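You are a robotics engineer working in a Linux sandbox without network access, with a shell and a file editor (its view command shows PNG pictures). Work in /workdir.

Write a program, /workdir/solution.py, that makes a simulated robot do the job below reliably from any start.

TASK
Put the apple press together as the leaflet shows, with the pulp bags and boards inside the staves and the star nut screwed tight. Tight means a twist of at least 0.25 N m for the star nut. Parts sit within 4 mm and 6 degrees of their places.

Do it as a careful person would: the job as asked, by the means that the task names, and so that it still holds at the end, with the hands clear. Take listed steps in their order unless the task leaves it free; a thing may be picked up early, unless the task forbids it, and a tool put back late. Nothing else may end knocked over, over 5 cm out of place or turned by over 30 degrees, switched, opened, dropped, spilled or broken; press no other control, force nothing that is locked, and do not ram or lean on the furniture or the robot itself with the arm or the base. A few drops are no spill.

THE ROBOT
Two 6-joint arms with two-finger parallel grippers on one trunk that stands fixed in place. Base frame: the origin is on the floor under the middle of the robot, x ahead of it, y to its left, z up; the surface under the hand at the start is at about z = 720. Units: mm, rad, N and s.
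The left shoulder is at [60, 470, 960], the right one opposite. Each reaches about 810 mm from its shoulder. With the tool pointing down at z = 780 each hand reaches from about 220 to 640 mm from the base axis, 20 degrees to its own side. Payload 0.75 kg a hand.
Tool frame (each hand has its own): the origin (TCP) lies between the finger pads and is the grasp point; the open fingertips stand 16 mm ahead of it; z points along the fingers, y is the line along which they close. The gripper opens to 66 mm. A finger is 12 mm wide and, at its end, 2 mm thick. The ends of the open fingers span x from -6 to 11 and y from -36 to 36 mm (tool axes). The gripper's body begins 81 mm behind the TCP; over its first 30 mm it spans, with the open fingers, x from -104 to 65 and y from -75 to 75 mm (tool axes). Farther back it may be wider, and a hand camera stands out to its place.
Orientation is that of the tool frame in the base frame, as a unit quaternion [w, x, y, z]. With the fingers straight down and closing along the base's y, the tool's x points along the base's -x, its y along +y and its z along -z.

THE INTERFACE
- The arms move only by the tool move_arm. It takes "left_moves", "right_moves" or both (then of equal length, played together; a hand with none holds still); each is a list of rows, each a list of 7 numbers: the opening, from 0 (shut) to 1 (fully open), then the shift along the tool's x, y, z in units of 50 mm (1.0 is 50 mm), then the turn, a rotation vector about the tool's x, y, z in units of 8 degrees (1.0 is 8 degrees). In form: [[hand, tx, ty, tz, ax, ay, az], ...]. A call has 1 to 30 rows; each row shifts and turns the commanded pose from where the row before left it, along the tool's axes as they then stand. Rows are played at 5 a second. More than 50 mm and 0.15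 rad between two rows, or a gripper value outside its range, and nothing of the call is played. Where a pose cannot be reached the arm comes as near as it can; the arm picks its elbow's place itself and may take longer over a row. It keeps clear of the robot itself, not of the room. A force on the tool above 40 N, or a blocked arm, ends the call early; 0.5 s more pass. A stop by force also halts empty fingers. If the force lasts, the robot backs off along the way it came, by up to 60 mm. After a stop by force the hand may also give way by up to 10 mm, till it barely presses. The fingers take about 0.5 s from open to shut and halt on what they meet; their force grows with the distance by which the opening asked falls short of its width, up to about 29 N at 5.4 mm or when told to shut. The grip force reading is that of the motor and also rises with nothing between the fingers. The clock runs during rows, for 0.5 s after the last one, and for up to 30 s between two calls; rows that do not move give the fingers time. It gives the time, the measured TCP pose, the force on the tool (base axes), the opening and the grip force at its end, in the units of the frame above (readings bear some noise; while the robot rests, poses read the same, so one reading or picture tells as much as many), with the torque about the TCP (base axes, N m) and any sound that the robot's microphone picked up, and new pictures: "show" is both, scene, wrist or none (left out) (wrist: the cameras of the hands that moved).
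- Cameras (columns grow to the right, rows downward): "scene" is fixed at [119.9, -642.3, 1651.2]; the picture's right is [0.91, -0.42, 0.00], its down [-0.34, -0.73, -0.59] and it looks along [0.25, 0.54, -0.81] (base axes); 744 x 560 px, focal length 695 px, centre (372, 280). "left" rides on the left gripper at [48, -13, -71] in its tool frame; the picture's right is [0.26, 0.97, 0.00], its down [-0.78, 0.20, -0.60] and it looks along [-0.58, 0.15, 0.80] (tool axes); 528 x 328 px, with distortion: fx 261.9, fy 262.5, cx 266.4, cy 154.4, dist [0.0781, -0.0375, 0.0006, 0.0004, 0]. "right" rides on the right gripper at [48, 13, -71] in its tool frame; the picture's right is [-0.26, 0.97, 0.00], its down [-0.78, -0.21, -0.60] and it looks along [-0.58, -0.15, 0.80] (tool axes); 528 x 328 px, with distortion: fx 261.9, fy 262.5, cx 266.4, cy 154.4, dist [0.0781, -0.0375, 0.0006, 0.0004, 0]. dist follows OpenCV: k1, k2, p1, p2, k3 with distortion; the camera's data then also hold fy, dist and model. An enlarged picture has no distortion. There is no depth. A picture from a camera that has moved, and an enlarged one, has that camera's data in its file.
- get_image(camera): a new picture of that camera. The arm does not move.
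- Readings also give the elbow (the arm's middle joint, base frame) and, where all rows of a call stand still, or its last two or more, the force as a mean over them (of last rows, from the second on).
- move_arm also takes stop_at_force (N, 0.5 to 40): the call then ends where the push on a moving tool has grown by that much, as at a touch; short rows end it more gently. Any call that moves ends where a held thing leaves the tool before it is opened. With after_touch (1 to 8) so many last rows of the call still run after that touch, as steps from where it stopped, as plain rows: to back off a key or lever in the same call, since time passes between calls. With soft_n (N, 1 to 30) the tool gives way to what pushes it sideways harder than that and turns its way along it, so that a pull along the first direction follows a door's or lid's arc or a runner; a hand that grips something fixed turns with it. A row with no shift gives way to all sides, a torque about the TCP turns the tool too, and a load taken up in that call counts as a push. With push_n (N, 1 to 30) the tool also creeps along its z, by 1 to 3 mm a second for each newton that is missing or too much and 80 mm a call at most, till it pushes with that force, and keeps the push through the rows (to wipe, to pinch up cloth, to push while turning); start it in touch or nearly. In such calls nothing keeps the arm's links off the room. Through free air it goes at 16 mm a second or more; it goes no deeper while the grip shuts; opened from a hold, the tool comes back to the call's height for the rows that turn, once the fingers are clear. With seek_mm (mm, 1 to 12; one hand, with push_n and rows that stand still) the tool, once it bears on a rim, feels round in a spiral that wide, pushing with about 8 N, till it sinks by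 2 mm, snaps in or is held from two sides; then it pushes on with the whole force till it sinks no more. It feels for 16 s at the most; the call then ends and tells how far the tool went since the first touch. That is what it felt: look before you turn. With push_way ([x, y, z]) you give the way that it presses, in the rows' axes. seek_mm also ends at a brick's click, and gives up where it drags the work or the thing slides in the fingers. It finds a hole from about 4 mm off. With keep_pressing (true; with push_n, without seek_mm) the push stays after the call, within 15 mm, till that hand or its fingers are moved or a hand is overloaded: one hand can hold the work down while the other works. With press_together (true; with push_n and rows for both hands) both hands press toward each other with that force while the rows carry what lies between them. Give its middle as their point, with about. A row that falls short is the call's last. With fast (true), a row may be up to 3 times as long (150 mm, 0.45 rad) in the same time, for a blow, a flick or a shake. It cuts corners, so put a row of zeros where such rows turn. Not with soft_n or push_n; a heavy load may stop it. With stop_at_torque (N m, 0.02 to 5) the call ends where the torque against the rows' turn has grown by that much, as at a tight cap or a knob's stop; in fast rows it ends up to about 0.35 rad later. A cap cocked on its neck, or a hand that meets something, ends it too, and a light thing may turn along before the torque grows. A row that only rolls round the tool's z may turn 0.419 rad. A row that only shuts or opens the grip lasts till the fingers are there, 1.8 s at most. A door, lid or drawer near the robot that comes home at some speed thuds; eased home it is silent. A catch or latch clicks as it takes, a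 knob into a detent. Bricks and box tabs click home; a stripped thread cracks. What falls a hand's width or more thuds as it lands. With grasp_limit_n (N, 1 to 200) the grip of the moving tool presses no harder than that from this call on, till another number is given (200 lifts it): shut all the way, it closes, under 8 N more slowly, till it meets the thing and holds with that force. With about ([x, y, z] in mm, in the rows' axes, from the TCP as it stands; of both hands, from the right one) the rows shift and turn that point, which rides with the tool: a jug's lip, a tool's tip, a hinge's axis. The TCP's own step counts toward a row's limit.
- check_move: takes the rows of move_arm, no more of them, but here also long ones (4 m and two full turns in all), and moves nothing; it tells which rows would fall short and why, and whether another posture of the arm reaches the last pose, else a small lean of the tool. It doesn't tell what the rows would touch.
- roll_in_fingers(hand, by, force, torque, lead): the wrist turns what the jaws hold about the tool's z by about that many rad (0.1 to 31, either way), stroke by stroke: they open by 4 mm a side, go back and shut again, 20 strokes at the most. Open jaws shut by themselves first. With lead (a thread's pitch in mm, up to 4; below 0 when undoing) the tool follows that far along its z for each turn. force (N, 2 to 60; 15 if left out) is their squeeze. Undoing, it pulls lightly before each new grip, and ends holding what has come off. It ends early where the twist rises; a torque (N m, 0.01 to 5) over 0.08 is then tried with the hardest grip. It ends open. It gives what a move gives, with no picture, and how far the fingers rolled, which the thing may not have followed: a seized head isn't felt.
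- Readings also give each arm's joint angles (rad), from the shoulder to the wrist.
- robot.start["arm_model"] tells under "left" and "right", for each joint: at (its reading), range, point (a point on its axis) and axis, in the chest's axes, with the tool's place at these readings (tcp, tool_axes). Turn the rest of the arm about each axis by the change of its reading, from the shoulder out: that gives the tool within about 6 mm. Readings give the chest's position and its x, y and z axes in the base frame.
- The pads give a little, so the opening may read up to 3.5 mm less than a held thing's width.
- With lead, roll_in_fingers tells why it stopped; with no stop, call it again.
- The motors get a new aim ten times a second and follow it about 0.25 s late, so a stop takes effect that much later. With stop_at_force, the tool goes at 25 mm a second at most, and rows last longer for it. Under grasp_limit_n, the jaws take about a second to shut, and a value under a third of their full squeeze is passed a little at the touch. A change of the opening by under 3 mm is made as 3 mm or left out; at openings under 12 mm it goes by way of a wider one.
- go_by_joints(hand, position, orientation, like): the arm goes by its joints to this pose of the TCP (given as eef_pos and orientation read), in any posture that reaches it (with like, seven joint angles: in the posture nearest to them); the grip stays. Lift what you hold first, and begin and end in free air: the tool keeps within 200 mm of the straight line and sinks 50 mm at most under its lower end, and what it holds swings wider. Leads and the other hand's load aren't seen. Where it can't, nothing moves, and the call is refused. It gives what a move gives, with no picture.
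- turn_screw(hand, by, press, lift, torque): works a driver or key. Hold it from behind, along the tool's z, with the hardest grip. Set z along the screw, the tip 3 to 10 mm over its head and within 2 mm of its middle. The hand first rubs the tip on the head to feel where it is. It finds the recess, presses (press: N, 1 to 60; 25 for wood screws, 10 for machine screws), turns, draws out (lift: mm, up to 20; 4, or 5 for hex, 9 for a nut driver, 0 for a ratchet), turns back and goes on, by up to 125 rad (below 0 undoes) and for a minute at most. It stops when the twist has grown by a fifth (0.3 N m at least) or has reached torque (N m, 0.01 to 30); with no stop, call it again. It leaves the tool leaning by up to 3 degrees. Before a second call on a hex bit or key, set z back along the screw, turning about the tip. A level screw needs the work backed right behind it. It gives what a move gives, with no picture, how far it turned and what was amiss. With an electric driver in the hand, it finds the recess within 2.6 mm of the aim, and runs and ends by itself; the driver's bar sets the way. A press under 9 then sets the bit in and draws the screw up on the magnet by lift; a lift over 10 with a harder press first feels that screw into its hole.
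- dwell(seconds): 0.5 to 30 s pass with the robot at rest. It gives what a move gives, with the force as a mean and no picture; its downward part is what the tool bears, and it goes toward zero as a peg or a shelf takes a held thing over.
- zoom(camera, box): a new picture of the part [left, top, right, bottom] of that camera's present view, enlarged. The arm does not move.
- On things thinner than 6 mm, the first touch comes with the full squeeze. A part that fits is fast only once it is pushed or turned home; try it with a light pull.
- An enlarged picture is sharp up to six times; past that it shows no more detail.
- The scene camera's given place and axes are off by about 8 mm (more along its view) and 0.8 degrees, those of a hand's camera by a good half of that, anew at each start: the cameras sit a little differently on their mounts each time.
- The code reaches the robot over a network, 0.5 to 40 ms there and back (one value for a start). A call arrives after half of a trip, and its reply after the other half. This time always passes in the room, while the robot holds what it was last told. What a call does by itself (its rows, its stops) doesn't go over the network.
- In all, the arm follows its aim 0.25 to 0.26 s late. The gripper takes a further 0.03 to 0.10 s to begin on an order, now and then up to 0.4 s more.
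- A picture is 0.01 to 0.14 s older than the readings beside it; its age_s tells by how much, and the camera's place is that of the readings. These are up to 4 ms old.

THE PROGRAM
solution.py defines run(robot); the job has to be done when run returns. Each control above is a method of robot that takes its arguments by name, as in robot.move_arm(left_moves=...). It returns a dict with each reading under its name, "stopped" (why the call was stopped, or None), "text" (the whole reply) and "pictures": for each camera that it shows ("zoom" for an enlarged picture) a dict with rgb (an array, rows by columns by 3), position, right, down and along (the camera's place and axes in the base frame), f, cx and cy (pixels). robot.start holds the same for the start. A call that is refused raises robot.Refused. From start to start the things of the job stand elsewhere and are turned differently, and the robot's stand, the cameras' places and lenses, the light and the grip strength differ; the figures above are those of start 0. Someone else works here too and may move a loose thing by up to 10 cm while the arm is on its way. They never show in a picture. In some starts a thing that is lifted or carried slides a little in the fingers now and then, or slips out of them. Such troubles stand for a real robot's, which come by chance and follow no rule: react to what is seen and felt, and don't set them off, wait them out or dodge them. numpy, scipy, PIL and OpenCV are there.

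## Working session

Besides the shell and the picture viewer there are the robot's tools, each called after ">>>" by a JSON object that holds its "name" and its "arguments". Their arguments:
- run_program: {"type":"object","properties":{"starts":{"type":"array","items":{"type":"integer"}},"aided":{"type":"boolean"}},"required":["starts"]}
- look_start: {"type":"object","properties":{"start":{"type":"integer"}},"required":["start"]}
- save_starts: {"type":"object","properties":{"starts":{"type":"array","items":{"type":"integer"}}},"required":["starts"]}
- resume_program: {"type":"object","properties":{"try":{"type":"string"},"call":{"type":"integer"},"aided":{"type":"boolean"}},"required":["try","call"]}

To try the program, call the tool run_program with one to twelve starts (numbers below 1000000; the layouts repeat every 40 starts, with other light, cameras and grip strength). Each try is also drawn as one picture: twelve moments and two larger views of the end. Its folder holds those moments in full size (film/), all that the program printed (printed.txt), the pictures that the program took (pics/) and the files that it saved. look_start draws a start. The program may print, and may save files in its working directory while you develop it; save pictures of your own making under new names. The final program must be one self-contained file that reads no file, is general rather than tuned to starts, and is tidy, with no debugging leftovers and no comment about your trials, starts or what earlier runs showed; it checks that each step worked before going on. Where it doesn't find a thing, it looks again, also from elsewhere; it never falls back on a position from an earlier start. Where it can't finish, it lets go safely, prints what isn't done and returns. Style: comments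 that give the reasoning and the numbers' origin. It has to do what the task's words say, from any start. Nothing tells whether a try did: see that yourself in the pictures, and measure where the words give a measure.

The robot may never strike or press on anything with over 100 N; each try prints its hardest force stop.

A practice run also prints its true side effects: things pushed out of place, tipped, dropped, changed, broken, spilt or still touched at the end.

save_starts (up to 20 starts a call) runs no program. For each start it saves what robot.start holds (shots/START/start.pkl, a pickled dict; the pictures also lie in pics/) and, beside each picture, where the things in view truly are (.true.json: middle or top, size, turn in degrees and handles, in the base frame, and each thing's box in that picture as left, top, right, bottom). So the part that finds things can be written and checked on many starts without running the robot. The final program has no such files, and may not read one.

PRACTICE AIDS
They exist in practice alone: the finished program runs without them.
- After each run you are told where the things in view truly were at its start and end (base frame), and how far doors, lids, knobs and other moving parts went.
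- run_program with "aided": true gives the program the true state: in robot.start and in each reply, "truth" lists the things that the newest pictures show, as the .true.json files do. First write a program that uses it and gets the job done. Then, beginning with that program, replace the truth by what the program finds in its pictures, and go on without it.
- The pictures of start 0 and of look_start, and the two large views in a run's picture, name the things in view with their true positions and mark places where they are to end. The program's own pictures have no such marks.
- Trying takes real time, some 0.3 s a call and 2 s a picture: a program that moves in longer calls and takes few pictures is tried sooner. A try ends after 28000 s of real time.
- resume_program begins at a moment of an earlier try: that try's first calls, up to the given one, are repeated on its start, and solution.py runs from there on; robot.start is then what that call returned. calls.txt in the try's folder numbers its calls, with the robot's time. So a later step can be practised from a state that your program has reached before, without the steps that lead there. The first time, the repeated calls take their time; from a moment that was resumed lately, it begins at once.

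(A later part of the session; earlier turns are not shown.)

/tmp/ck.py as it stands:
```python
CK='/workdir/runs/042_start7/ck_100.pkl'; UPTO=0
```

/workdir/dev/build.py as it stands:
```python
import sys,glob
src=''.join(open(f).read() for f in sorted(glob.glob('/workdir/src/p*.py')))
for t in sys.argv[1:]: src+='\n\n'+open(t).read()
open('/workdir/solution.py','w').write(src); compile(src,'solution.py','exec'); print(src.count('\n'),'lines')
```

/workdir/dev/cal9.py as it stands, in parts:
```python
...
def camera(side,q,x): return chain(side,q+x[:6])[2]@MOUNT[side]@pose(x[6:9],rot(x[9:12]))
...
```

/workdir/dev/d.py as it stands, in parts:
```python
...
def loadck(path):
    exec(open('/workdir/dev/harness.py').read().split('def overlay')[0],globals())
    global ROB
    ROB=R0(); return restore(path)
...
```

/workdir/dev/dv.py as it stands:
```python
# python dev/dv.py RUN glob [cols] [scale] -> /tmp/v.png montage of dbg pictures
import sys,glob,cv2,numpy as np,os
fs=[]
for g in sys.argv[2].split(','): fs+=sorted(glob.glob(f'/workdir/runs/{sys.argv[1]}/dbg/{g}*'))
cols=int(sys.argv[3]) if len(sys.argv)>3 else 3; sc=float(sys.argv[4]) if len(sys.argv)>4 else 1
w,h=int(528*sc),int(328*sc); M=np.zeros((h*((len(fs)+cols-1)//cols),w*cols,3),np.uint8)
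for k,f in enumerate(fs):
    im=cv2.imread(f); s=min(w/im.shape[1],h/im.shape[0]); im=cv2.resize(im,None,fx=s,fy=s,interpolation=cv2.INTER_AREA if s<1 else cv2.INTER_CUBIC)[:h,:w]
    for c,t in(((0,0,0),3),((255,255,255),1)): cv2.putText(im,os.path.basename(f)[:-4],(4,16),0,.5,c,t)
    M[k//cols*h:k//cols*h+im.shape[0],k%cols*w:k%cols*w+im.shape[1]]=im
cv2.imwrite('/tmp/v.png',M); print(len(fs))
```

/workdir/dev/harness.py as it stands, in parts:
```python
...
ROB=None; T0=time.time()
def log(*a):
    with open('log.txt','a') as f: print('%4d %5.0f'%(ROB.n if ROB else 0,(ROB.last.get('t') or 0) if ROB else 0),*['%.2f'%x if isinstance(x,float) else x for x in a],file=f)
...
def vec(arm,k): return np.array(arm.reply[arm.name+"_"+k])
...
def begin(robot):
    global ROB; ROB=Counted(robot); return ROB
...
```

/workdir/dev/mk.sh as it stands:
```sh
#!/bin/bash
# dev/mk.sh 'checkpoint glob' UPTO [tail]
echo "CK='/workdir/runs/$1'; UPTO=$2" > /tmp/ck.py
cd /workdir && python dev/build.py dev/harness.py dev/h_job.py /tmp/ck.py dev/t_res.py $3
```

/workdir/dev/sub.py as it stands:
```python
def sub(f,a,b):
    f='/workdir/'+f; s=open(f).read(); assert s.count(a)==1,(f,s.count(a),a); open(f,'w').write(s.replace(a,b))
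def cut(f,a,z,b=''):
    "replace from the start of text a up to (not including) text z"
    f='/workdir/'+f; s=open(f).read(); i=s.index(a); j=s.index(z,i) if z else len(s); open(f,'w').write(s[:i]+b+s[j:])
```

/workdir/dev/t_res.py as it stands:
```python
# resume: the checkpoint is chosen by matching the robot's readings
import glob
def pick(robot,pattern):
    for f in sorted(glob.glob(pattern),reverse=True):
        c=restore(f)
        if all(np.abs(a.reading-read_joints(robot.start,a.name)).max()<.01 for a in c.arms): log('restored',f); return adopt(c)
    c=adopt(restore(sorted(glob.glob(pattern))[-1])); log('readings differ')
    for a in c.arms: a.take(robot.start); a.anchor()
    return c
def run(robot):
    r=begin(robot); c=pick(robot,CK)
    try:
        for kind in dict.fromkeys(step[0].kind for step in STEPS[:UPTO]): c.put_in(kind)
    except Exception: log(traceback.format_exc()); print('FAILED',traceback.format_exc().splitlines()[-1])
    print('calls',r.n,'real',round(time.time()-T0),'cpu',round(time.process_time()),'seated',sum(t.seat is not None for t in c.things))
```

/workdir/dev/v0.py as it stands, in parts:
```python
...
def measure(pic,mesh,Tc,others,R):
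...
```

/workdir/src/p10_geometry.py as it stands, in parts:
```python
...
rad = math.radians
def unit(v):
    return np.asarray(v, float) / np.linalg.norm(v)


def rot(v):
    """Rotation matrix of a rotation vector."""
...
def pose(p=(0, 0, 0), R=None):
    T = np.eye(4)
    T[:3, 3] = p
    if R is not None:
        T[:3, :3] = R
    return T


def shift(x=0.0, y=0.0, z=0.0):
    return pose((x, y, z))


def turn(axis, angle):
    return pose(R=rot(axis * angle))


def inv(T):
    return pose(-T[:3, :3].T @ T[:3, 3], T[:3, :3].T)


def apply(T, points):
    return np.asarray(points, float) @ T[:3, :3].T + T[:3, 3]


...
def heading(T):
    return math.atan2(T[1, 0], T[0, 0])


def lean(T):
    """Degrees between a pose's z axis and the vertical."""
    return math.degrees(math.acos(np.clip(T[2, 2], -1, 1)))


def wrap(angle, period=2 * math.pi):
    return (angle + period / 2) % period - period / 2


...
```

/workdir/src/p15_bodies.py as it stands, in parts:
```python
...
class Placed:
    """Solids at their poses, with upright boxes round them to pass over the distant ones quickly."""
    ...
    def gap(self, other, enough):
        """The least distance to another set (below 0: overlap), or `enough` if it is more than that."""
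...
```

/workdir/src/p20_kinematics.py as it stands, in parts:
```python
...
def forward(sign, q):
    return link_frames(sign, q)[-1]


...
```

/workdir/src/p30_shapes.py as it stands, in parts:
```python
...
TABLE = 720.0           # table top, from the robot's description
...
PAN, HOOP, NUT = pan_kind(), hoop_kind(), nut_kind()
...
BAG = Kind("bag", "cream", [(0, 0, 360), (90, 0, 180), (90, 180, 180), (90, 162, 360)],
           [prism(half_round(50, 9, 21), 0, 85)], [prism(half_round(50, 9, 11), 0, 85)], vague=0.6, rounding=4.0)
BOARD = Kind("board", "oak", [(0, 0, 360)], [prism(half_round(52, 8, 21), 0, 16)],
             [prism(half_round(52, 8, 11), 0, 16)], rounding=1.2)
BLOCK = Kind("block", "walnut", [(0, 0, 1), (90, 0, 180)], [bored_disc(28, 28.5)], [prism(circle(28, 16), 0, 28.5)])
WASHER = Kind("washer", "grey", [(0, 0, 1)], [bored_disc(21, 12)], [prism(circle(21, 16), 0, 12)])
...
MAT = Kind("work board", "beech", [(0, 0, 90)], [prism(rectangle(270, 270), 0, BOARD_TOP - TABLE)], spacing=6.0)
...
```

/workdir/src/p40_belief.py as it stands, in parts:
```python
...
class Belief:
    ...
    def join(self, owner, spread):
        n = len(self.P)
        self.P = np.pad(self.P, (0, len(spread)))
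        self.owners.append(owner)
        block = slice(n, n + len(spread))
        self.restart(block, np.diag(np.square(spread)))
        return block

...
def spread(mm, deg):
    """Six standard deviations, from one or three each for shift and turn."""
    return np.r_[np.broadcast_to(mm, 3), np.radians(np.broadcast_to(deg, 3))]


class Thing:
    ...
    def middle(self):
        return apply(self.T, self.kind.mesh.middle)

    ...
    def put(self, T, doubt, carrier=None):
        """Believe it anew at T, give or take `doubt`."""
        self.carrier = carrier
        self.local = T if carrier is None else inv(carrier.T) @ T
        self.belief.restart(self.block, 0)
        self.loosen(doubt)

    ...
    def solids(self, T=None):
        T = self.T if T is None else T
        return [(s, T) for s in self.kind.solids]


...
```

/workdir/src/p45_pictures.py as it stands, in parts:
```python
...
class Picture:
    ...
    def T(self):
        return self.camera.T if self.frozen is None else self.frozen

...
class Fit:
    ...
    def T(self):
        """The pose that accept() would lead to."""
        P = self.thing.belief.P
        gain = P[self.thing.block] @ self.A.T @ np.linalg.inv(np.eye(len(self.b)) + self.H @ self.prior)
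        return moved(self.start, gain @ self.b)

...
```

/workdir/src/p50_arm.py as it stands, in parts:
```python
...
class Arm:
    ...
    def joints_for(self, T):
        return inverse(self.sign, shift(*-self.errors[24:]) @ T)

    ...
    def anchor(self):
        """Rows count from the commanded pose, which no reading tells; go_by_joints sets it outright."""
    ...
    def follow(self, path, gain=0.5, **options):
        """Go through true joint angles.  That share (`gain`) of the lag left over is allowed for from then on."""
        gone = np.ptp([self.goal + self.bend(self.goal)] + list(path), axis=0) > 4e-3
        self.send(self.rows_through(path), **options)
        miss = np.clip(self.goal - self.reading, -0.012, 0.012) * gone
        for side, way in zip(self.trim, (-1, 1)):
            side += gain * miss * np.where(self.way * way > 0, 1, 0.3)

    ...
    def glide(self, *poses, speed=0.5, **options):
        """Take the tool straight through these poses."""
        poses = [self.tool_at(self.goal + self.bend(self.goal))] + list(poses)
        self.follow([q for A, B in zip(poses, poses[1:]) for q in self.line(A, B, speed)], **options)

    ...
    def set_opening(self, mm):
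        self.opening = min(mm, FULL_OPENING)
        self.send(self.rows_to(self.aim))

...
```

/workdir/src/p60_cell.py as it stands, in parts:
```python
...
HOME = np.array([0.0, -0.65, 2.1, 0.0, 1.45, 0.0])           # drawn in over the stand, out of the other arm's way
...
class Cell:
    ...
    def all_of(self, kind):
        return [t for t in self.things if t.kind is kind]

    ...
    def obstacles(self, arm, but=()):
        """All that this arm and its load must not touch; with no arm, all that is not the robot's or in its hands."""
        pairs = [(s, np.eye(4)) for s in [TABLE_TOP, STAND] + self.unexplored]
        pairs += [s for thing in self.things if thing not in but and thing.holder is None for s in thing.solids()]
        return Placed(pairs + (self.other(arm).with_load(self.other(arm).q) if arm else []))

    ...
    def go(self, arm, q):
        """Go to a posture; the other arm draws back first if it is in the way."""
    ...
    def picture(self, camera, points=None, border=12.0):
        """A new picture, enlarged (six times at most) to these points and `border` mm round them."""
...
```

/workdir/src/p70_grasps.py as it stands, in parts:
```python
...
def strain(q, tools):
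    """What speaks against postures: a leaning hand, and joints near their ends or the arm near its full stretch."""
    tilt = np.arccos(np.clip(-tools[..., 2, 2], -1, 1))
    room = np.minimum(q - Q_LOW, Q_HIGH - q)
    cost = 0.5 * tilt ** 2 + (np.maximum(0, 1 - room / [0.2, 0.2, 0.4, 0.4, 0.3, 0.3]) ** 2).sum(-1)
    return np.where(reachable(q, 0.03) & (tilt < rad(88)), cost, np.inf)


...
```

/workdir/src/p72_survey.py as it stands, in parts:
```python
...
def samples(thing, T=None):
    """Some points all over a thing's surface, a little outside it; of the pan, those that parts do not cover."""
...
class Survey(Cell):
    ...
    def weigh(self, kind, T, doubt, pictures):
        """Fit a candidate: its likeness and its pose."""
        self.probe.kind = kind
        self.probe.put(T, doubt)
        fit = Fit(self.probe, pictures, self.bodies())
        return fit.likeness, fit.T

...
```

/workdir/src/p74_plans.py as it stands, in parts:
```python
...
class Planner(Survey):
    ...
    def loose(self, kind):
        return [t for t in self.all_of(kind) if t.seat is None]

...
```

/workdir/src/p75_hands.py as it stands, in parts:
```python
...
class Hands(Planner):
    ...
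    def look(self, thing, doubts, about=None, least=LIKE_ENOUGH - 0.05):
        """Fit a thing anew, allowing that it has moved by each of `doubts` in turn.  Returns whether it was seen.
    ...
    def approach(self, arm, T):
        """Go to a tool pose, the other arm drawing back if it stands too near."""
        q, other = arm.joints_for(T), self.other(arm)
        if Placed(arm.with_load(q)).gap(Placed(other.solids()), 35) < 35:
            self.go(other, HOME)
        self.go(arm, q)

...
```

View /tmp/v.png

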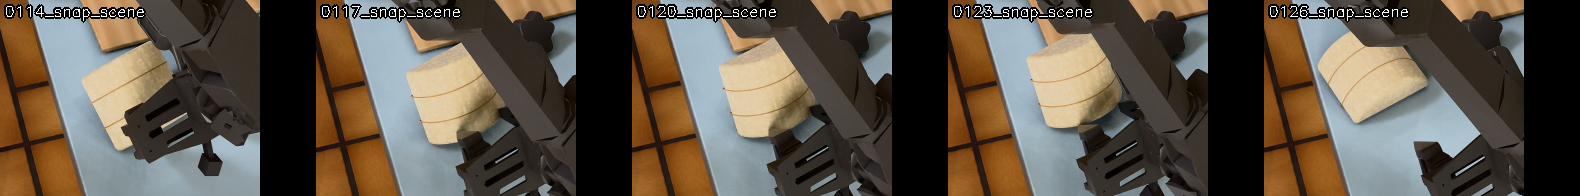

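```bash
cd /workdir && cp dev/x_bag.py dev/x_bag_press.py && cat > dev/x_bag.py <<'E'
def poke(c,arm,th,points,u,leans,opening):
    "fingertips through points; u = push direction"
    best=None
    for s in (1,-1):
        tools=[]
        for p,l in zip(points,leans):
            z=u*math.sin(rad(l))-Z*math.cos(rad(l)); y=s*np.cross(Z,u); R=np.c_[np.cross(y,z),y,z]; tools.append(pose(p-R@[3,0,16],R))
        q=arm.joints_for(np.array(tools)); gap=min(Placed(arm.solids(x,opening)[2:]).gap(c.obstacles(arm,[th]),30) for x in q); cost=strain(q,np.array(tools)).max(); log('poke',s,cost,gap)
        if gap>5 and (best is None or cost<best[0]): best=cost,tools
    return best[1]
def snaps(c,bag,arm):
    for cam in (c.scene,arm.camera): cv2.imwrite('dbg/%04d_snap_%s.jpg'%(ROB.n,cam.name),c.picture(cam,samples(bag),90).rgb[...,::-1])
def run(robot):
    global C
    r=begin(robot); C=c=pick(robot,CK); os.makedirs('dbg',exist_ok=True)
    try:
        bag=max(c.loose(BAG),key=lambda t:lean(t.T)); arm=c.arms[1]; mat=c.all_of(MAT)[0]
        c.go(c.arms[0],HOME)
        def flat(v): return unit(v*[1,1,0])
        def floor(p,z): return np.array([p[0],p[1],TABLE+z])
        def report(): log('bag in mat',apply(inv(mat.T),bag.middle),'axis',(inv(mat.T)@bag.T)[:3,2])
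        u=flat(bag.T[:3,0]); u*=np.sign(u@(mat.middle-bag.middle+mat.T[:3,1]*(mat.T[:3,1]@(bag.middle-mat.middle))))
        m=floor(bag.middle,8); tools=poke(c,arm,bag,[m-u*62+Z*50,m-u*62,m-u*15,m-u*30,m-u*40+Z*50],u,[20]*5,50)
        arm.set_opening(50); arm.anchor(); c.approach(arm,tools[0]); arm.glide(*tools[1:],speed=.3,gain=0)
        bag.put(pose(u*35)@bag.T,spread(1,1)); log(c.look(bag,[spread((3,3,.3),(.3,.3,3)),spread((8,8,1),(1,1,8))])); report(); snaps(c,bag,arm)
        n=mat.T[:3,1]; ax=flat(bag.T[:3,2]); ax*=np.sign(ax@n); mid=floor(bag.middle,30); start=mid-ax*56
        E=floor(mid+n*(n@(mat.middle-mid)-135),9)
        B=np.arange(14,106,7); arc=[E+np.interp(b,(14,70),(79,84))*(Z*math.sin(rad(b))-n*math.cos(rad(b))) for b in B]
        tools=poke(c,arm,bag,[start+Z*45,start]+arc+[arc[-1]+Z*40],n,[30]*2+list(np.interp(B,(14,60),(30,20)))+[20],20)
        arm.set_opening(20); arm.anchor(); c.approach(arm,tools[0]); arm.glide(*tools[1:3],speed=.25,gain=0); snaps(c,bag,arm)
        def lead(): return forward(arm.sign,arm.goal)[:3,3]-forward(arm.sign,arm.reading)[:3,3]
        log('F',vec(arm,'wrist_force'),'lead',lead())
        for k in range(3,len(tools)-1,4):
            arm.follow(list(arm.joints_for(np.array(tools[k:min(k+4,len(tools)-1)]))),gain=0); log('F',vec(arm,'wrist_force'),'lead',lead()); snaps(c,bag,arm)
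        arm.glide(tools[-1],gain=0); snaps(c,bag,arm); log(c.look(mat,[spread((1,1,.3),(.1,.1,.5)),spread((6,6,.3),(.1,.1,2))]),mat.middle)
    except Exception: log(traceback.format_exc()); print('FAILED',traceback.format_exc().splitlines()[-1])
E
dev/mk.sh '042_start7/ck_100.pkl' 0 "dev/x_lib.py dev/x_bag.py"
```

```text
2827 lines
```

>>> {"name": "resume_program", "arguments": {"try": "042_start7", "call": 100}}

```text
start 7: the program ran to its end; ended at 192 s after 6 calls; force stops 1, the hardest at 40 N; side effects: press bag is still touched; picture: runs/057_start7/film.png
truly, at the start (base frame, mm): apple press pan middle [475.0, 73.0, 810.0], turned -85.0 degrees; oak stave middle [372.0, 440.0, 789.0], turned -90.0 degrees; oak stave middle [372.0, 396.0, 789.0], turned -90.0 degrees; oak stave middle [372.0, 352.0, 789.0], turned -90.0 degrees; oak stave middle [372.0, 308.0, 789.0], turned -90.0 degrees; oak stave middle [372.0, 264.0, 789.0], turned -90.0 degrees; oak stave middle [372.0, 220.0, 789.0], turned -90.0 degrees; oak stave middle [434.0, 440.0, 789.0], turned -90.0 degrees; oak stave middle [434.0, 352.0, 789.0], turned -90.0 degrees; oak stave middle [434.0, 308.0, 789.0], turned -90.0 degrees; oak stave middle [434.0, 264.0, 789.0], turned -90.0 degrees; oak stave middle [434.0, 220.0, 789.0], turned -90.0 degrees; basket hoop middle [555.0, 407.0, 751.0], turned 18.0 degrees; pulp bag middle [351.0, -83.0, 771.0], turned 0.0 degrees; half-round pressing board middle [574.0, -142.0, 737.0], turned -87.0 degrees; pulp bag middle [367.0, -427.0, 741.0], turned 18.0 degrees
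truly, at the end (base frame, mm): apple press pan middle [475.0, 73.0, 810.0], turned -85.0 degrees; oak stave middle [372.0, 440.0, 789.0], turned -90.0 degrees; oak stave middle [372.0, 396.0, 789.0], turned -90.0 degrees; oak stave middle [372.0, 352.0, 789.0], turned -90.0 degrees; oak stave middle [372.0, 308.0, 789.0], turned -90.0 degrees; oak stave middle [372.0, 264.0, 789.0], turned -90.0 degrees; oak stave middle [372.0, 220.0, 789.0], turned -90.0 degrees; oak stave middle [434.0, 440.0, 789.0], turned -90.0 degrees; oak stave middle [434.0, 396.0, 789.0], turned -90.0 degrees; oak stave middle [434.0, 352.0, 789.0], turned -90.0 degrees; oak stave middle [434.0, 308.0, 789.0], turned -90.0 degrees; oak stave middle [434.0, 264.0, 789.0], turned -90.0 degrees; oak stave middle [434.0, 220.0, 789.0], turned -90.0 degrees; basket hoop middle [555.0, 407.0, 751.0], turned 18.0 degrees; pulp bag middle [351.0, -83.0, 771.0], turned 0.0 degrees; half-round pressing board middle [574.0, -142.0, 737.0], turned -87.0 degrees
FAILED <run_path>.Interrupted: stopped in row 10 (right hand): the force on the tool passed its limit at 40 N (the readings are from after the stop); the commanded pose is now the measured one
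```

```bash
cd /workdir && grep -v '  fit' runs/057_start7/log.txt | cut -c1-220; python dev/dv.py 057_start7 '*snap*scene*' 4 0.6
```

```text
 100   178 restored /workdir/runs/042_start7/ck_100.pkl
 101   182 poke 1 inf 30
 101   182 poke -1 inf -22.87
 105   191 STOP move_arm stopped in row 10 (right hand): the force on the tool passed its limit at 40 N (the readings are from after the stop); the commanded pose is now the measured one
 106   192 Traceback (most recent call last):
  File "solution.py", line 2815, in run
    arm.set_opening(50); arm.anchor(); c.approach(arm,tools[0]); arm.glide(*tools[1:],speed=.3,gain=0)
                                                                 ~~~~~~~~~^^^^^^^^^^^^^^^^^^^^^^^^^^^^
  File "solution.py", line 1098, in glide
    self.follow([q for A, B in zip(poses, poses[1:]) for q in self.line(A, B, speed)], **options)
    ~~~~~~~~~~~^^^^^^^^^^^^^^^^^^^^^^^^^^^^^^^^^^^^^^^^^^^^^^^^^^^^^^^^^^^^^^^^^^^^^^^^^^^^^^^^^^
  File "solution.py", line 1074, in follow
    self.send(self.rows_through(path), **options)
    ~~~~~~~~~^^^^^^^^^^^^^^^^^^^^^^^^^^^^^^^^^^^^
  File "solution.py", line 1069, in send
    raise Interrupted(self, why)
<run_path>.Interrupted: stopped in row 10 (right hand): the force on the tool passed its limit at 40 N (the readings are from after the stop); the commanded pose is now the measured one
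Traceback (most recent call last):
  File "/workdir/dev/dv.py", line 11, in <module>
    cv2.imwrite('/tmp/v.png',M); print(len(fs))
    ~~~~~~~~~~~^^^^^^^^^^^^^^^^
cv2.error: OpenCV(4.12.0) /io/opencv/modules/imgcodecs/src/loadsave.cpp:1146: error: (-215:Assertion failed) !_img.empty() in function 'imwrite'
```

View /tmp/v.png

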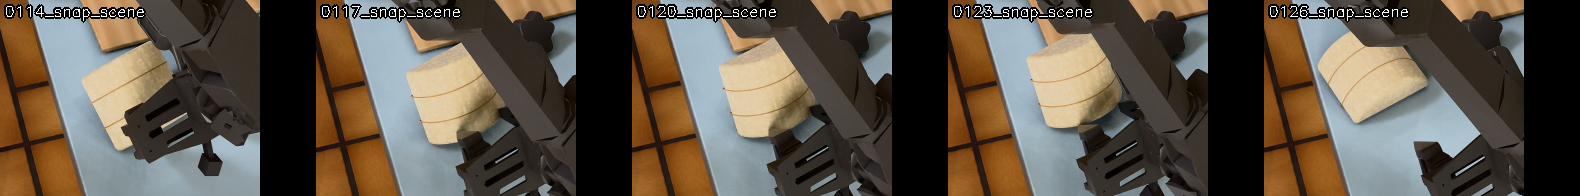

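```bash
cd /workdir && python - <<'E'
exec(open('/workdir/dev/sub.py').read())
f='dev/x_bag.py'
sub(f,"if gap>5 and (","if gap>5 and cost<99 and (")
sub(f,"[20]*5,50","[0]*5,50")
E
dev/mk.sh '042_start7/ck_100.pkl' 0 "dev/x_lib.py dev/x_bag.py"
```

```text
2827 lines
```

>>> {"name": "resume_program", "arguments": {"try": "042_start7", "call": 100}}

```text
start 7: the program ran to its end; ended at 209 s after 34 calls; force stops 0; side effects: none; picture: runs/058_start7/film.png
truly, at the start (base frame, mm): apple press pan middle [475.0, 73.0, 810.0], turned -85.0 degrees; oak stave middle [372.0, 440.0, 789.0], turned -90.0 degrees; oak stave middle [372.0, 396.0, 789.0], turned -90.0 degrees; oak stave middle [372.0, 352.0, 789.0], turned -90.0 degrees; oak stave middle [372.0, 308.0, 789.0], turned -90.0 degrees; oak stave middle [372.0, 264.0, 789.0], turned -90.0 degrees; oak stave middle [372.0, 220.0, 789.0], turned -90.0 degrees; oak stave middle [434.0, 440.0, 789.0], turned -90.0 degrees; oak stave middle [434.0, 352.0, 789.0], turned -90.0 degrees; oak stave middle [434.0, 308.0, 789.0], turned -90.0 degrees; oak stave middle [434.0, 264.0, 789.0], turned -90.0 degrees; oak stave middle [434.0, 220.0, 789.0], turned -90.0 degrees; basket hoop middle [555.0, 407.0, 751.0], turned 18.0 degrees; pulp bag middle [351.0, -83.0, 771.0], turned 0.0 degrees; half-round pressing board middle [574.0, -142.0, 737.0], turned -87.0 degrees; pulp bag middle [367.0, -427.0, 741.0], turned 18.0 degrees
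truly, at the end (base frame, mm): apple press pan middle [475.0, 73.0, 810.0], turned -85.0 degrees; oak stave middle [372.0, 440.0, 789.0], turned -90.0 degrees; oak stave middle [372.0, 396.0, 789.0], turned -90.0 degrees; oak stave middle [372.0, 352.0, 789.0], turned -90.0 degrees; oak stave middle [372.0, 308.0, 789.0], turned -90.0 degrees; oak stave middle [372.0, 264.0, 789.0], turned -90.0 degrees; oak stave middle [372.0, 220.0, 789.0], turned -90.0 degrees; oak stave middle [434.0, 440.0, 789.0], turned -90.0 degrees; oak stave middle [434.0, 396.0, 789.0], turned -90.0 degrees; oak stave middle [434.0, 352.0, 789.0], turned -90.0 degrees; oak stave middle [434.0, 308.0, 789.0], turned -90.0 degrees; oak stave middle [434.0, 264.0, 789.0], turned -90.0 degrees; oak stave middle [434.0, 220.0, 789.0], turned -90.0 degrees; basket hoop middle [555.0, 407.0, 751.0], turned 18.0 degrees; pulp bag middle [351.0, -83.0, 771.0], turned 0.0 degrees; half-round pressing board middle [574.0, -141.0, 737.0], turned -87.0 degrees
```

```bash
cd /workdir && grep -v '  fit' runs/058_start7/log.txt | cut -c1-220; python dev/dv.py 058_start7 '*snap*scene*' 4 0.6
```

```text
 100   178 restored /workdir/runs/042_start7/ck_100.pkl
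 101   182 poke 1 0.37 30
 101   182 poke -1 inf 20.36
 108     0 True
 108     0 bag in mat [ -91.27 -197.76   20.74] axis [ 0.25 -0.97  0.01]
 110     0 poke 1 0.14 30
 110     0 poke -1 0.14 30
 116     0 F [ 5.  -7.6 -4.2] lead [-1.19 11.53 -0.96]
 117   204 F [ 6.6 -4.6 -1.3] lead [-2.64  7.49 -2.78]
 120   205 F [-2.2 -1.1 -2.7] lead [-2.22 -0.03 -2.89]
 123   206 F [-9.3 -2.9 13.1] lead [-4.55 -1.37 -4.61]
 126   207 F [-6.3 -3.  17.6] lead [-6.94 -1.15 -8.56]
 134     0 True [ 483.63 -216.58  722.53]
7
```

View /tmp/v.png

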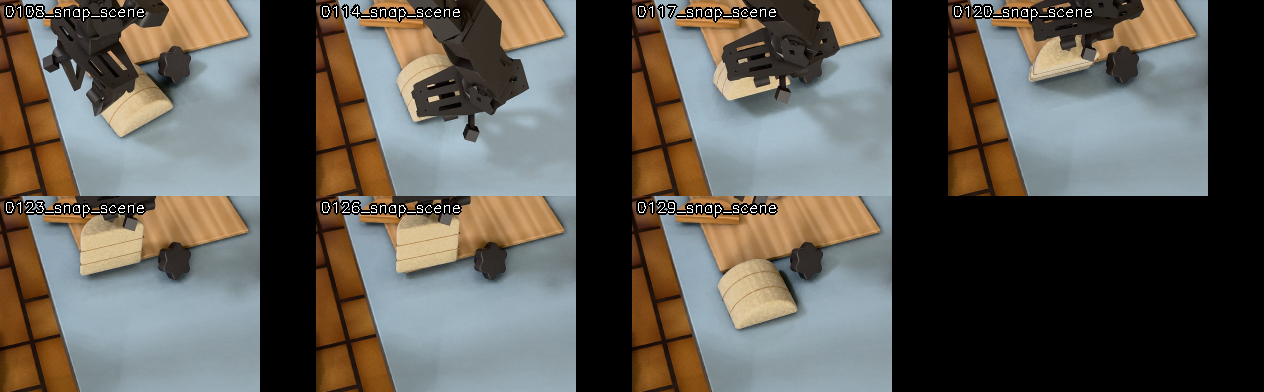

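```bash
cd /workdir && python dev/dv.py 058_start7 '012[0-7]*snap*' 3 0.8; ls runs/058_start7/pics | tail -30 | head -12
```

```text
6
138_zoom.json
138_zoom.png
139_zoom.json
139_zoom.png
141_zoom.json
141_zoom.png
142_zoom.json
142_zoom.png
144_zoom.json
144_zoom.png
145_zoom.json
145_zoom.png
```

View /tmp/v.png

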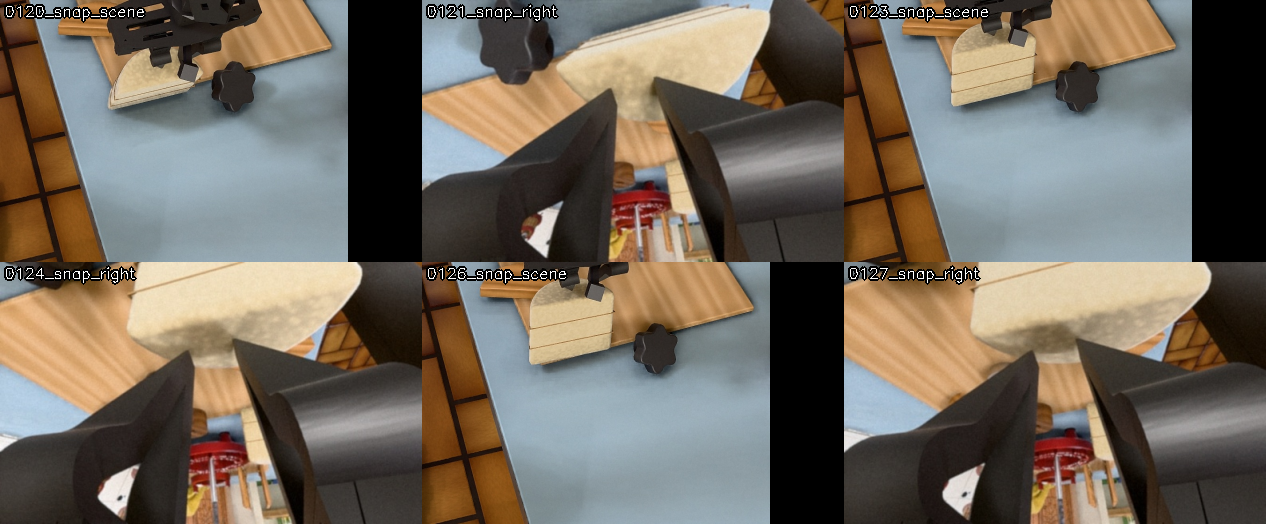

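```bash
cd /workdir && python - <<'E'
exec(open('/workdir/dev/sub.py').read())
f='dev/x_bag.py'
sub(f,"def run(robot):","""def measure(c,bag,T,E,n,arm,a0):
    pics=[c.picture(cam,samples(bag),70) for cam in (c.scene,arm.camera)]
    for p in pics: cv2.imwrite('dbg/%04d_snap_%s.jpg'%(ROB.n,p.camera.name),p.rgb[...,::-1])
    c.things.remove(bag); best=[]; k=np.cross(Z,n)
    for a in (0,a0-18,a0-10,a0-2):
        for s in (0,-8): best.append(c.weigh(BAG,pose(E)@pose(np.zeros(3),rot(k*rad(a)))@pose(-E+Z*s)@T,spread(4,5),pics))
    c.things.append(bag); v,B=max(best,key=lambda b:b[0])
    log('   like',v,'lean',lean(B),'edge in bag',apply(inv(B),E),'tips in bag',apply(inv(B)@arm.tool,[3,0,16]))
def run(robot):""")
sub(f,"mid=floor(bag.middle,30)","mid=floor(bag.middle,24)")
sub(f,"B=np.arange(14,106,7)","B=np.arange(10,102,7)")
sub(f,"(14,70),(79,84)","(10,45,80),(80,78,84)")
sub(f,"log('F',vec(arm,'wrist_force'),'lead',lead()); snaps(c,bag,arm)","log('F',vec(arm,'wrist_force'),'lead',lead()); measure(c,bag,T,E,n,arm,B[min(k+1,len(B)-1)])")
sub(f,"gain=0); snaps(c,bag,arm)\n        def lead","""gain=0)
        T=pose(floor(E-n*42.5,20.5))@pose(np.zeros(3),rot(np.cross(ax,n)))@pose(-bag.middle)@bag.T; measure(c,bag,T,E,n,arm,10)
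        def lead""")
sub(f,"arm.glide(tools[-1],gain=0); snaps(c,bag,arm)","arm.glide(tools[-1],speed=.15,gain=0); measure(c,bag,T,E,n,arm,100)")
E
dev/mk.sh '042_start7/ck_100.pkl' 0 "dev/x_lib.py dev/x_bag.py"
```

```text
2836 lines
```

>>> {"name": "resume_program", "arguments": {"try": "042_start7", "call": 100}}

```text
start 7: the program ran to its end; ended at 213 s after 34 calls; force stops 0; side effects: none; picture: runs/059_start7/film.png
truly, at the start (base frame, mm): apple press pan middle [475.0, 73.0, 810.0], turned -85.0 degrees; oak stave middle [372.0, 440.0, 789.0], turned -90.0 degrees; oak stave middle [372.0, 396.0, 789.0], turned -90.0 degrees; oak stave middle [372.0, 352.0, 789.0], turned -90.0 degrees; oak stave middle [372.0, 308.0, 789.0], turned -90.0 degrees; oak stave middle [372.0, 264.0, 789.0], turned -90.0 degrees; oak stave middle [372.0, 220.0, 789.0], turned -90.0 degrees; oak stave middle [434.0, 440.0, 789.0], turned -90.0 degrees; oak stave middle [434.0, 352.0, 789.0], turned -90.0 degrees; oak stave middle [434.0, 308.0, 789.0], turned -90.0 degrees; oak stave middle [434.0, 264.0, 789.0], turned -90.0 degrees; oak stave middle [434.0, 220.0, 789.0], turned -90.0 degrees; basket hoop middle [555.0, 407.0, 751.0], turned 18.0 degrees; pulp bag middle [351.0, -83.0, 771.0], turned 0.0 degrees; half-round pressing board middle [574.0, -142.0, 737.0], turned -87.0 degrees; pulp bag middle [367.0, -427.0, 741.0], turned 18.0 degrees
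truly, at the end (base frame, mm): apple press pan middle [475.0, 73.0, 810.0], turned -85.0 degrees; oak stave middle [372.0, 440.0, 789.0], turned -90.0 degrees; oak stave middle [372.0, 396.0, 789.0], turned -90.0 degrees; oak stave middle [372.0, 352.0, 789.0], turned -90.0 degrees; oak stave middle [372.0, 308.0, 789.0], turned -90.0 degrees; oak stave middle [372.0, 264.0, 789.0], turned -90.0 degrees; oak stave middle [372.0, 220.0, 789.0], turned -90.0 degrees; oak stave middle [434.0, 440.0, 789.0], turned -90.0 degrees; oak stave middle [434.0, 396.0, 789.0], turned -90.0 degrees; oak stave middle [434.0, 352.0, 789.0], turned -90.0 degrees; oak stave middle [434.0, 308.0, 789.0], turned -90.0 degrees; oak stave middle [434.0, 264.0, 789.0], turned -90.0 degrees; oak stave middle [434.0, 220.0, 789.0], turned -90.0 degrees; basket hoop middle [555.0, 407.0, 751.0], turned 18.0 degrees; pulp bag middle [351.0, -83.0, 771.0], turned 0.0 degrees; half-round pressing board middle [574.0, -141.0, 737.0], turned -87.0 degrees
```

```bash
cd /workdir && grep -v '  fit' runs/059_start7/log.txt | cut -c1-220; python dev/dv.py 059_start7 '*snap*scene*' 4 0.6
```

```text
 100   178 restored /workdir/runs/042_start7/ck_100.pkl
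 101   182 poke 1 0.37 30
 101   182 poke -1 inf 20.36
 108     0 True
 108     0 bag in mat [ -91.08 -197.55   20.45] axis [ 0.25 -0.97  0.01]
 110     0 poke 1 0.14 30
 110     0 poke -1 0.14 30
 116     0    like 0.66 lean 86.68 edge in bag [ 7.32 22.53  2.39] tips in bag [ 9.05 31.88 91.99]
 116     0 F [ 4.9 -7.1 -4.6] lead [-0.52 10.15 -0.71]
 117   204 F [ 6.  -6.  -0.9] lead [-3.05 11.25 -2.33]
 119     0    like 0.63 lean 53.16 edge in bag [ 2.84 29.32 -0.56] tips in bag [12.19 25.62 87.77]
 120   206 F [-5.4 -4.   2.3] lead [-2.66  4.32 -3.78]
 122     0    like 0.34 lean 37.13 edge in bag [ 4.86 15.99 -4.27] tips in bag [13.77 32.66 80.57]
 123   208 F [-7.5 -0.5 10.3] lead [-2.58 -2.73 -3.76]
 125     0    like 0.49 lean 2.08 edge in bag [ 7.74 16.98  1.15] tips in bag [10.73 28.76 88.27]
 126   209 F [-7.6 -5.2 17.6] lead [-4.47  2.89 -5.95]
 128     0    like 0.49 lean 1.07 edge in bag [ 7.8  17.68 -0.25] tips in bag [11.48 29.32 88.31]
 131     0    like 0.56 lean 0.40 edge in bag [ 7.24 16.72  0.47] tips in bag [  9.21  33.66 124.64]
 134     0 True [ 484.22 -216.73  722.01]
7
```

View /tmp/v.png

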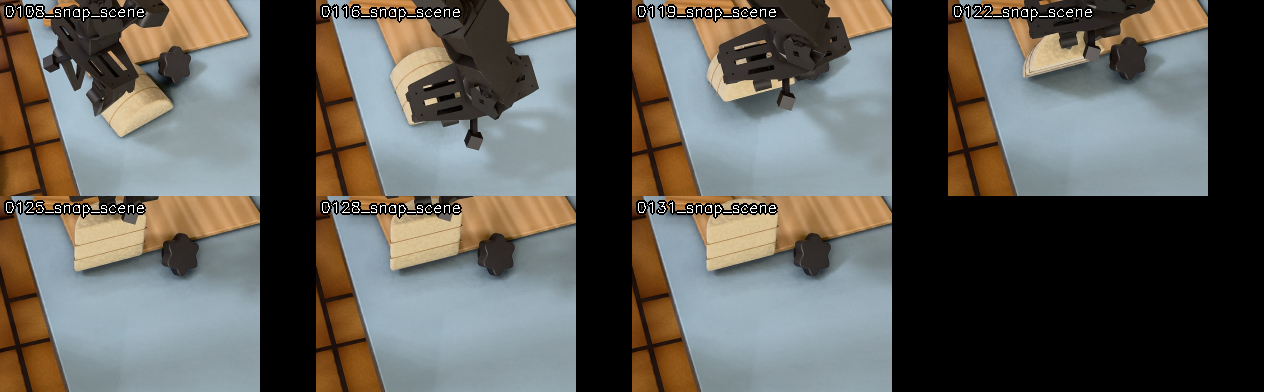

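```bash
cd /workdir
cat > /tmp/a.py <<'E'
exec(open('/workdir/dev/d.py').read())
import re
for n in range(20):
    for run in ('043','042','041','040','039','038','037'):
        fs=sorted(glob.glob(f'/workdir/runs/{run}_start{n}/ck_*.pkl'),key=lambda f:int(re.findall(r'ck_(\d+)',f)[0]))
        if fs: break
    if not fs: print(n,'none'); continue
    try: c=loadck(fs[0])
    except Exception as e: print(n,e); continue
    m=c.all_of(MAT)[0]; M=shift(*m.middle[:2])@turn(Z,wrap(heading(m.T),math.pi/2))
    print(n,run,'pan %.0f %.0f'%tuple(c.pan.T[:2,3]),'mat %.0f %.0f'%tuple(m.middle[:2]),' '.join('%s(%.0f,%.0f%s)'%(t.kind.name[:3],*apply(inv(M),t.middle)[:2],' L%.0f'%lean(t.T) if 8<lean(t.T)<172 else '') for t in c.things if t.kind in(BAG,BOARD,BLOCK,WASHER,NUT)))
E
python /tmp/a.py
```

```text
0 043 pan 449 -40 mat 376 -308 bag(-51,66) bag(-78,-69) blo(34,114) nut(66,-125) was(-84,158) boa(224,-79) boa(143,66)
1 none
2 043 pan 441 72 mat 378 -210 bag(-141,-109 L12) bag(-98,69) blo(-5,108) nut(-6,-35) was(66,127) boa(161,-79 L10) boa(103,19)
3 043 pan 477 25 mat 383 -263 bag(-78,-113) bag(-54,117) nut(29,-113) was(-60,-0) boa(64,-9) blo(47,85) boa(236,14)
4 043 pan 439 -138 mat 379 -410 bag(-52,66) bag(-53,-67) blo(22,70) nut(50,-163 L53) was(47,-1) boa(237,-36) boa(118,84)
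5 039 pan 325 -100 mat 322 -361 bag(-59,-135) bag(-95,123) blo(19,37) nut(10,-109) was(-120,38) boa(96,66) boa(96,-68)
6 042 pan 523 64 mat 574 -209 bag(-109,-97) bag(-100,67) blo(-0,85) nut(3,-188) was(-6,11) boa(99,83) boa(143,-62 L11)
7 042 pan 488 69 mat 483 -219 bag(-126,-207 L89) bag(-126,136) blo(3,108) nut(-13,-163 L54) was(-0,0) boa(-118,-16) boa(94,69)
8 039 pan 431 -43 mat 480 -317 bag(-130,81) bag(-91,-108) blo(-4,104) nut(54,-161) was(27,24) boa(166,-52) boa(95,68)
9 043 pan 461 116 mat 433 -159 bag(-87,-68) bag(-101,67) blo(-14,105) nut(-132,-179) was(26,25) boa(194,-90) boa(102,17)
10 039 pan 433 -38 mat 371 -308 bag(-105,-122) bag(-110,34) blo(-1,84) nut(-2,-160 L54) was(-1,1) boa(162,-64 L8) boa(90,80)
11 039 pan 391 -194 mat 382 -467 bag(-100,67) bag(-100,-67) blo(-0,85) was(-34,21) boa(87,-100) boa(92,39) nut(-32,-99)
12 043 pan 489 -161 mat 482 -414 bag(-133,-124) bag(-121,68) blo(-1,85) nut(-6,-164) was(-1,-0) boa(138,-110 L8) boa(93,67)
13 039 pan 359 -144 mat 378 -411 bag(-109,-152 L11) bag(-113,12) blo(-29,106) nut(-23,-123) was(-36,5) boa(164,-114) boa(85,89)
14 043 pan 455 6 mat 341 -261 bag(-32,-149 L9) bag(-18,51) blo(94,85) nut(95,-171) was(92,-2) boa(193,60) boa(209,-41)
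15 042 pan 388 -33 mat 376 -310 bag(-104,201 L90) bag(-96,-68) blo(-100,43) nut(-8,-185) was(21,8) boa(124,-122) boa(83,88)
16 none
17 043 pan 386 85 mat 382 -204 bag(33,-215) bag(-121,122) blo(-13,112) nut(-96,-35) was(11,15) boa(127,-15) boa(84,108)
18 043 pan 546 -34 mat 528 -310 bag(-141,-66 L11) bag(-98,100) blo(2,115) nut(-116,-203) was(-34,-6) boa(94,67) boa(97,-73)
19 none
```

```bash
cd /workdir && cat dev/feas3.py; sed -n 40,80p dev/d.py; cat dev/rt.py; ls runs/*start1/ck* runs/*start18/ck* runs/*start6/ck* runs/*start16 runs/*start19 2>/dev/null | head -30; ls dev/lay shots
```

```text
# feasibility of all seats for the known pans (+ extra mm farther out)
exec(open('/workdir/dev/d.py').read())
import json
extra=float(sys.argv[1]); only=[int(a) for a in sys.argv[2:]]
c=loadck('/workdir/runs/043_start18/ck_101.pkl'); c.later={}
for a in c.arms: a.errors[:]=0; a.cached=None
pan=c.pan; leaf=c.all_of(LEAFLET)[0]; L=leaf.local.copy(); P0=pan.T.copy()
pans={}
for n in range(20):
    tp=[t for t in json.load(open(f'/workdir/shots/{n}/pics/000_scene.true.json'))['things'] if 'pan' in t['name']]
    if tp: pans[n]=shift(*tp[0]['centre'][:2],720)@turn(Z,rad(tp[0]['yaw']))@shift(0,11)
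far=lambda T:min(np.linalg.norm((T[:3,3]-shoulder(s))[:2]) for s in(1,-1))
for n in sorted(pans,key=lambda n:-far(pans[n])):
    if only and n not in only: continue
    pan.local=shift(extra)@pans[n]; leaf.local=shift(*(pan.T-P0)[:2,3])@L; c.things=[pan,leaf]; out=[]
    for kind in dict.fromkeys(st[0].kind for st in STEPS):
        r=[]
        for seat,B in c.order(kind).items():
            p=copy.copy(c.probe); p.kind,p.local,p.seat=kind,pan.T@seat.local,seat
            r.append(Transfer(c.arms,[(Held(p,GRASPS[kind]),b) for b in B]).cost); c.things.append(p)
        out.append(kind.name[:3]+' '+' '.join('%.1f'%v for v in (sorted(r)[-3:])))
    print(n,pan.T[:2,3].round(),'%.0f'%math.degrees(heading(pan.T)),'d%.0f'%far(pan.T),' | '.join(out),flush=True)
    for p in pics: p.maps={}
    return c,D,pics
import json
def shot_truth(n):
    allt={}
    for cam in('scene','left','right'):
        for t in json.load(open(f'/workdir/shots/{n}/pics/000_{cam}.true.json'))['things']: allt[(t['name'],tuple(t['centre']))]=t
    return dict(truth=list(allt.values()))
def blank(n):
    r=R0(); r.start=pickle.load(open(f'/workdir/shots/{n}/start.pkl','rb')); c=Cell(r); c.unexplored=[]; return c
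def closeups():
    A=pickle.load(open('/workdir/runs/009_start0/cal.pkl','rb')); r=R0(); r.start=A['start']; c=Cell(r); P=shift(453,-40,720)@turn(Z,rad(-90)); out={}
    def go(d):
        for a in c.arms: a.arrive(read_joints(d['read'],a.name)); a.width=d['read'][a.name+'_width']
        return Picture(c.arms[d['side']=='right'].camera,d['pic'],c.robot_solids())
    pan=c.add(PAN,P,spread((.4,.4,.3),(.03,.03,.4)))
    for it in range(2):
        for d in A['D']:
            if d['what']=='pan':
                f=c.fit(pan,[go(d)])
                if f.score>.4: f.accept()
        if it==0:
            for o in c.arms+[a.camera for a in c.arms]: c.belief.restart(o.block,np.diag(o.doubt**2))
    for d in A['D']: out.setdefault(d['what'],[]).append(go(d).freeze())
    return c,out
def loadck(path):
    exec(open('/workdir/dev/harness.py').read().split('def overlay')[0],globals())
    global ROB
    ROB=R0(); return restore(path)
def centre(t): return t.middle
# python dev/rt.py RUN/ck KIND : plan all remaining seats of a kind offline and try the routes
exec(open('/workdir/dev/d.py').read())
c=loadck('/workdir/runs/'+sys.argv[1]); kind=globals()[sys.argv[2]]
for a in c.arms: a.arrive(HOME.copy())
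c.later=c.order(kind)
for seat in list(c.later):
    del c.later[seat]; things=c.loose(kind); det=DETOUR
    for k in range(5):
        t0=time.time(); tr=c.plan(seat,things,det); tp=time.time()-t0; th=tr.source.thing; a=tr.arm
        q0=a.joints_for(tr.source.way[-1]@th.T@tr.grasp); q1=a.joints_for(tr.target.way[-1]@tr.goal@tr.grasp)
        qa=a.joints_for(th.T@tr.grasp@shift(z=-BACK)); a.width=tr.width+2*tr.source.room
        t0=time.time(); r0=[c.route(a,HOME,qa) for _ in range(3)]
        th.carrier=a; th.local=inv(tr.grasp); a.load=th; a.width=tr.width
        r=[c.route(a,q0,q1) for _ in range(3)]; a.load=None; th.carrier=None; th.local=tr.goal
        print(a.name,'seat' if tr.target.seat else 'station',tr.goal[:3,3],'cost %.1f plan %.1fs'%(tr.cost,tp),[w and len(w) for w in r0],[w and len(w) for w in r],'%.1fs'%((time.time()-t0)/3),flush=True)
        things=[th]; det*=3
        if tr.target.seat: th.seat=seat; break
runs/014_start1/ck_100.pkl
runs/024_start1/ck_99.pkl
runs/024_start6/ck_101.pkl
runs/042_start6/ck_97.pkl
runs/043_start18/ck_101.pkl
dev/lay:
0.pkl
1.pkl
4.pkl
6.pkl
7.pkl

shots:
0
1
10
11
12
13
14
15
16
17
18
19
2
3
4
5
6
7
8
9
```

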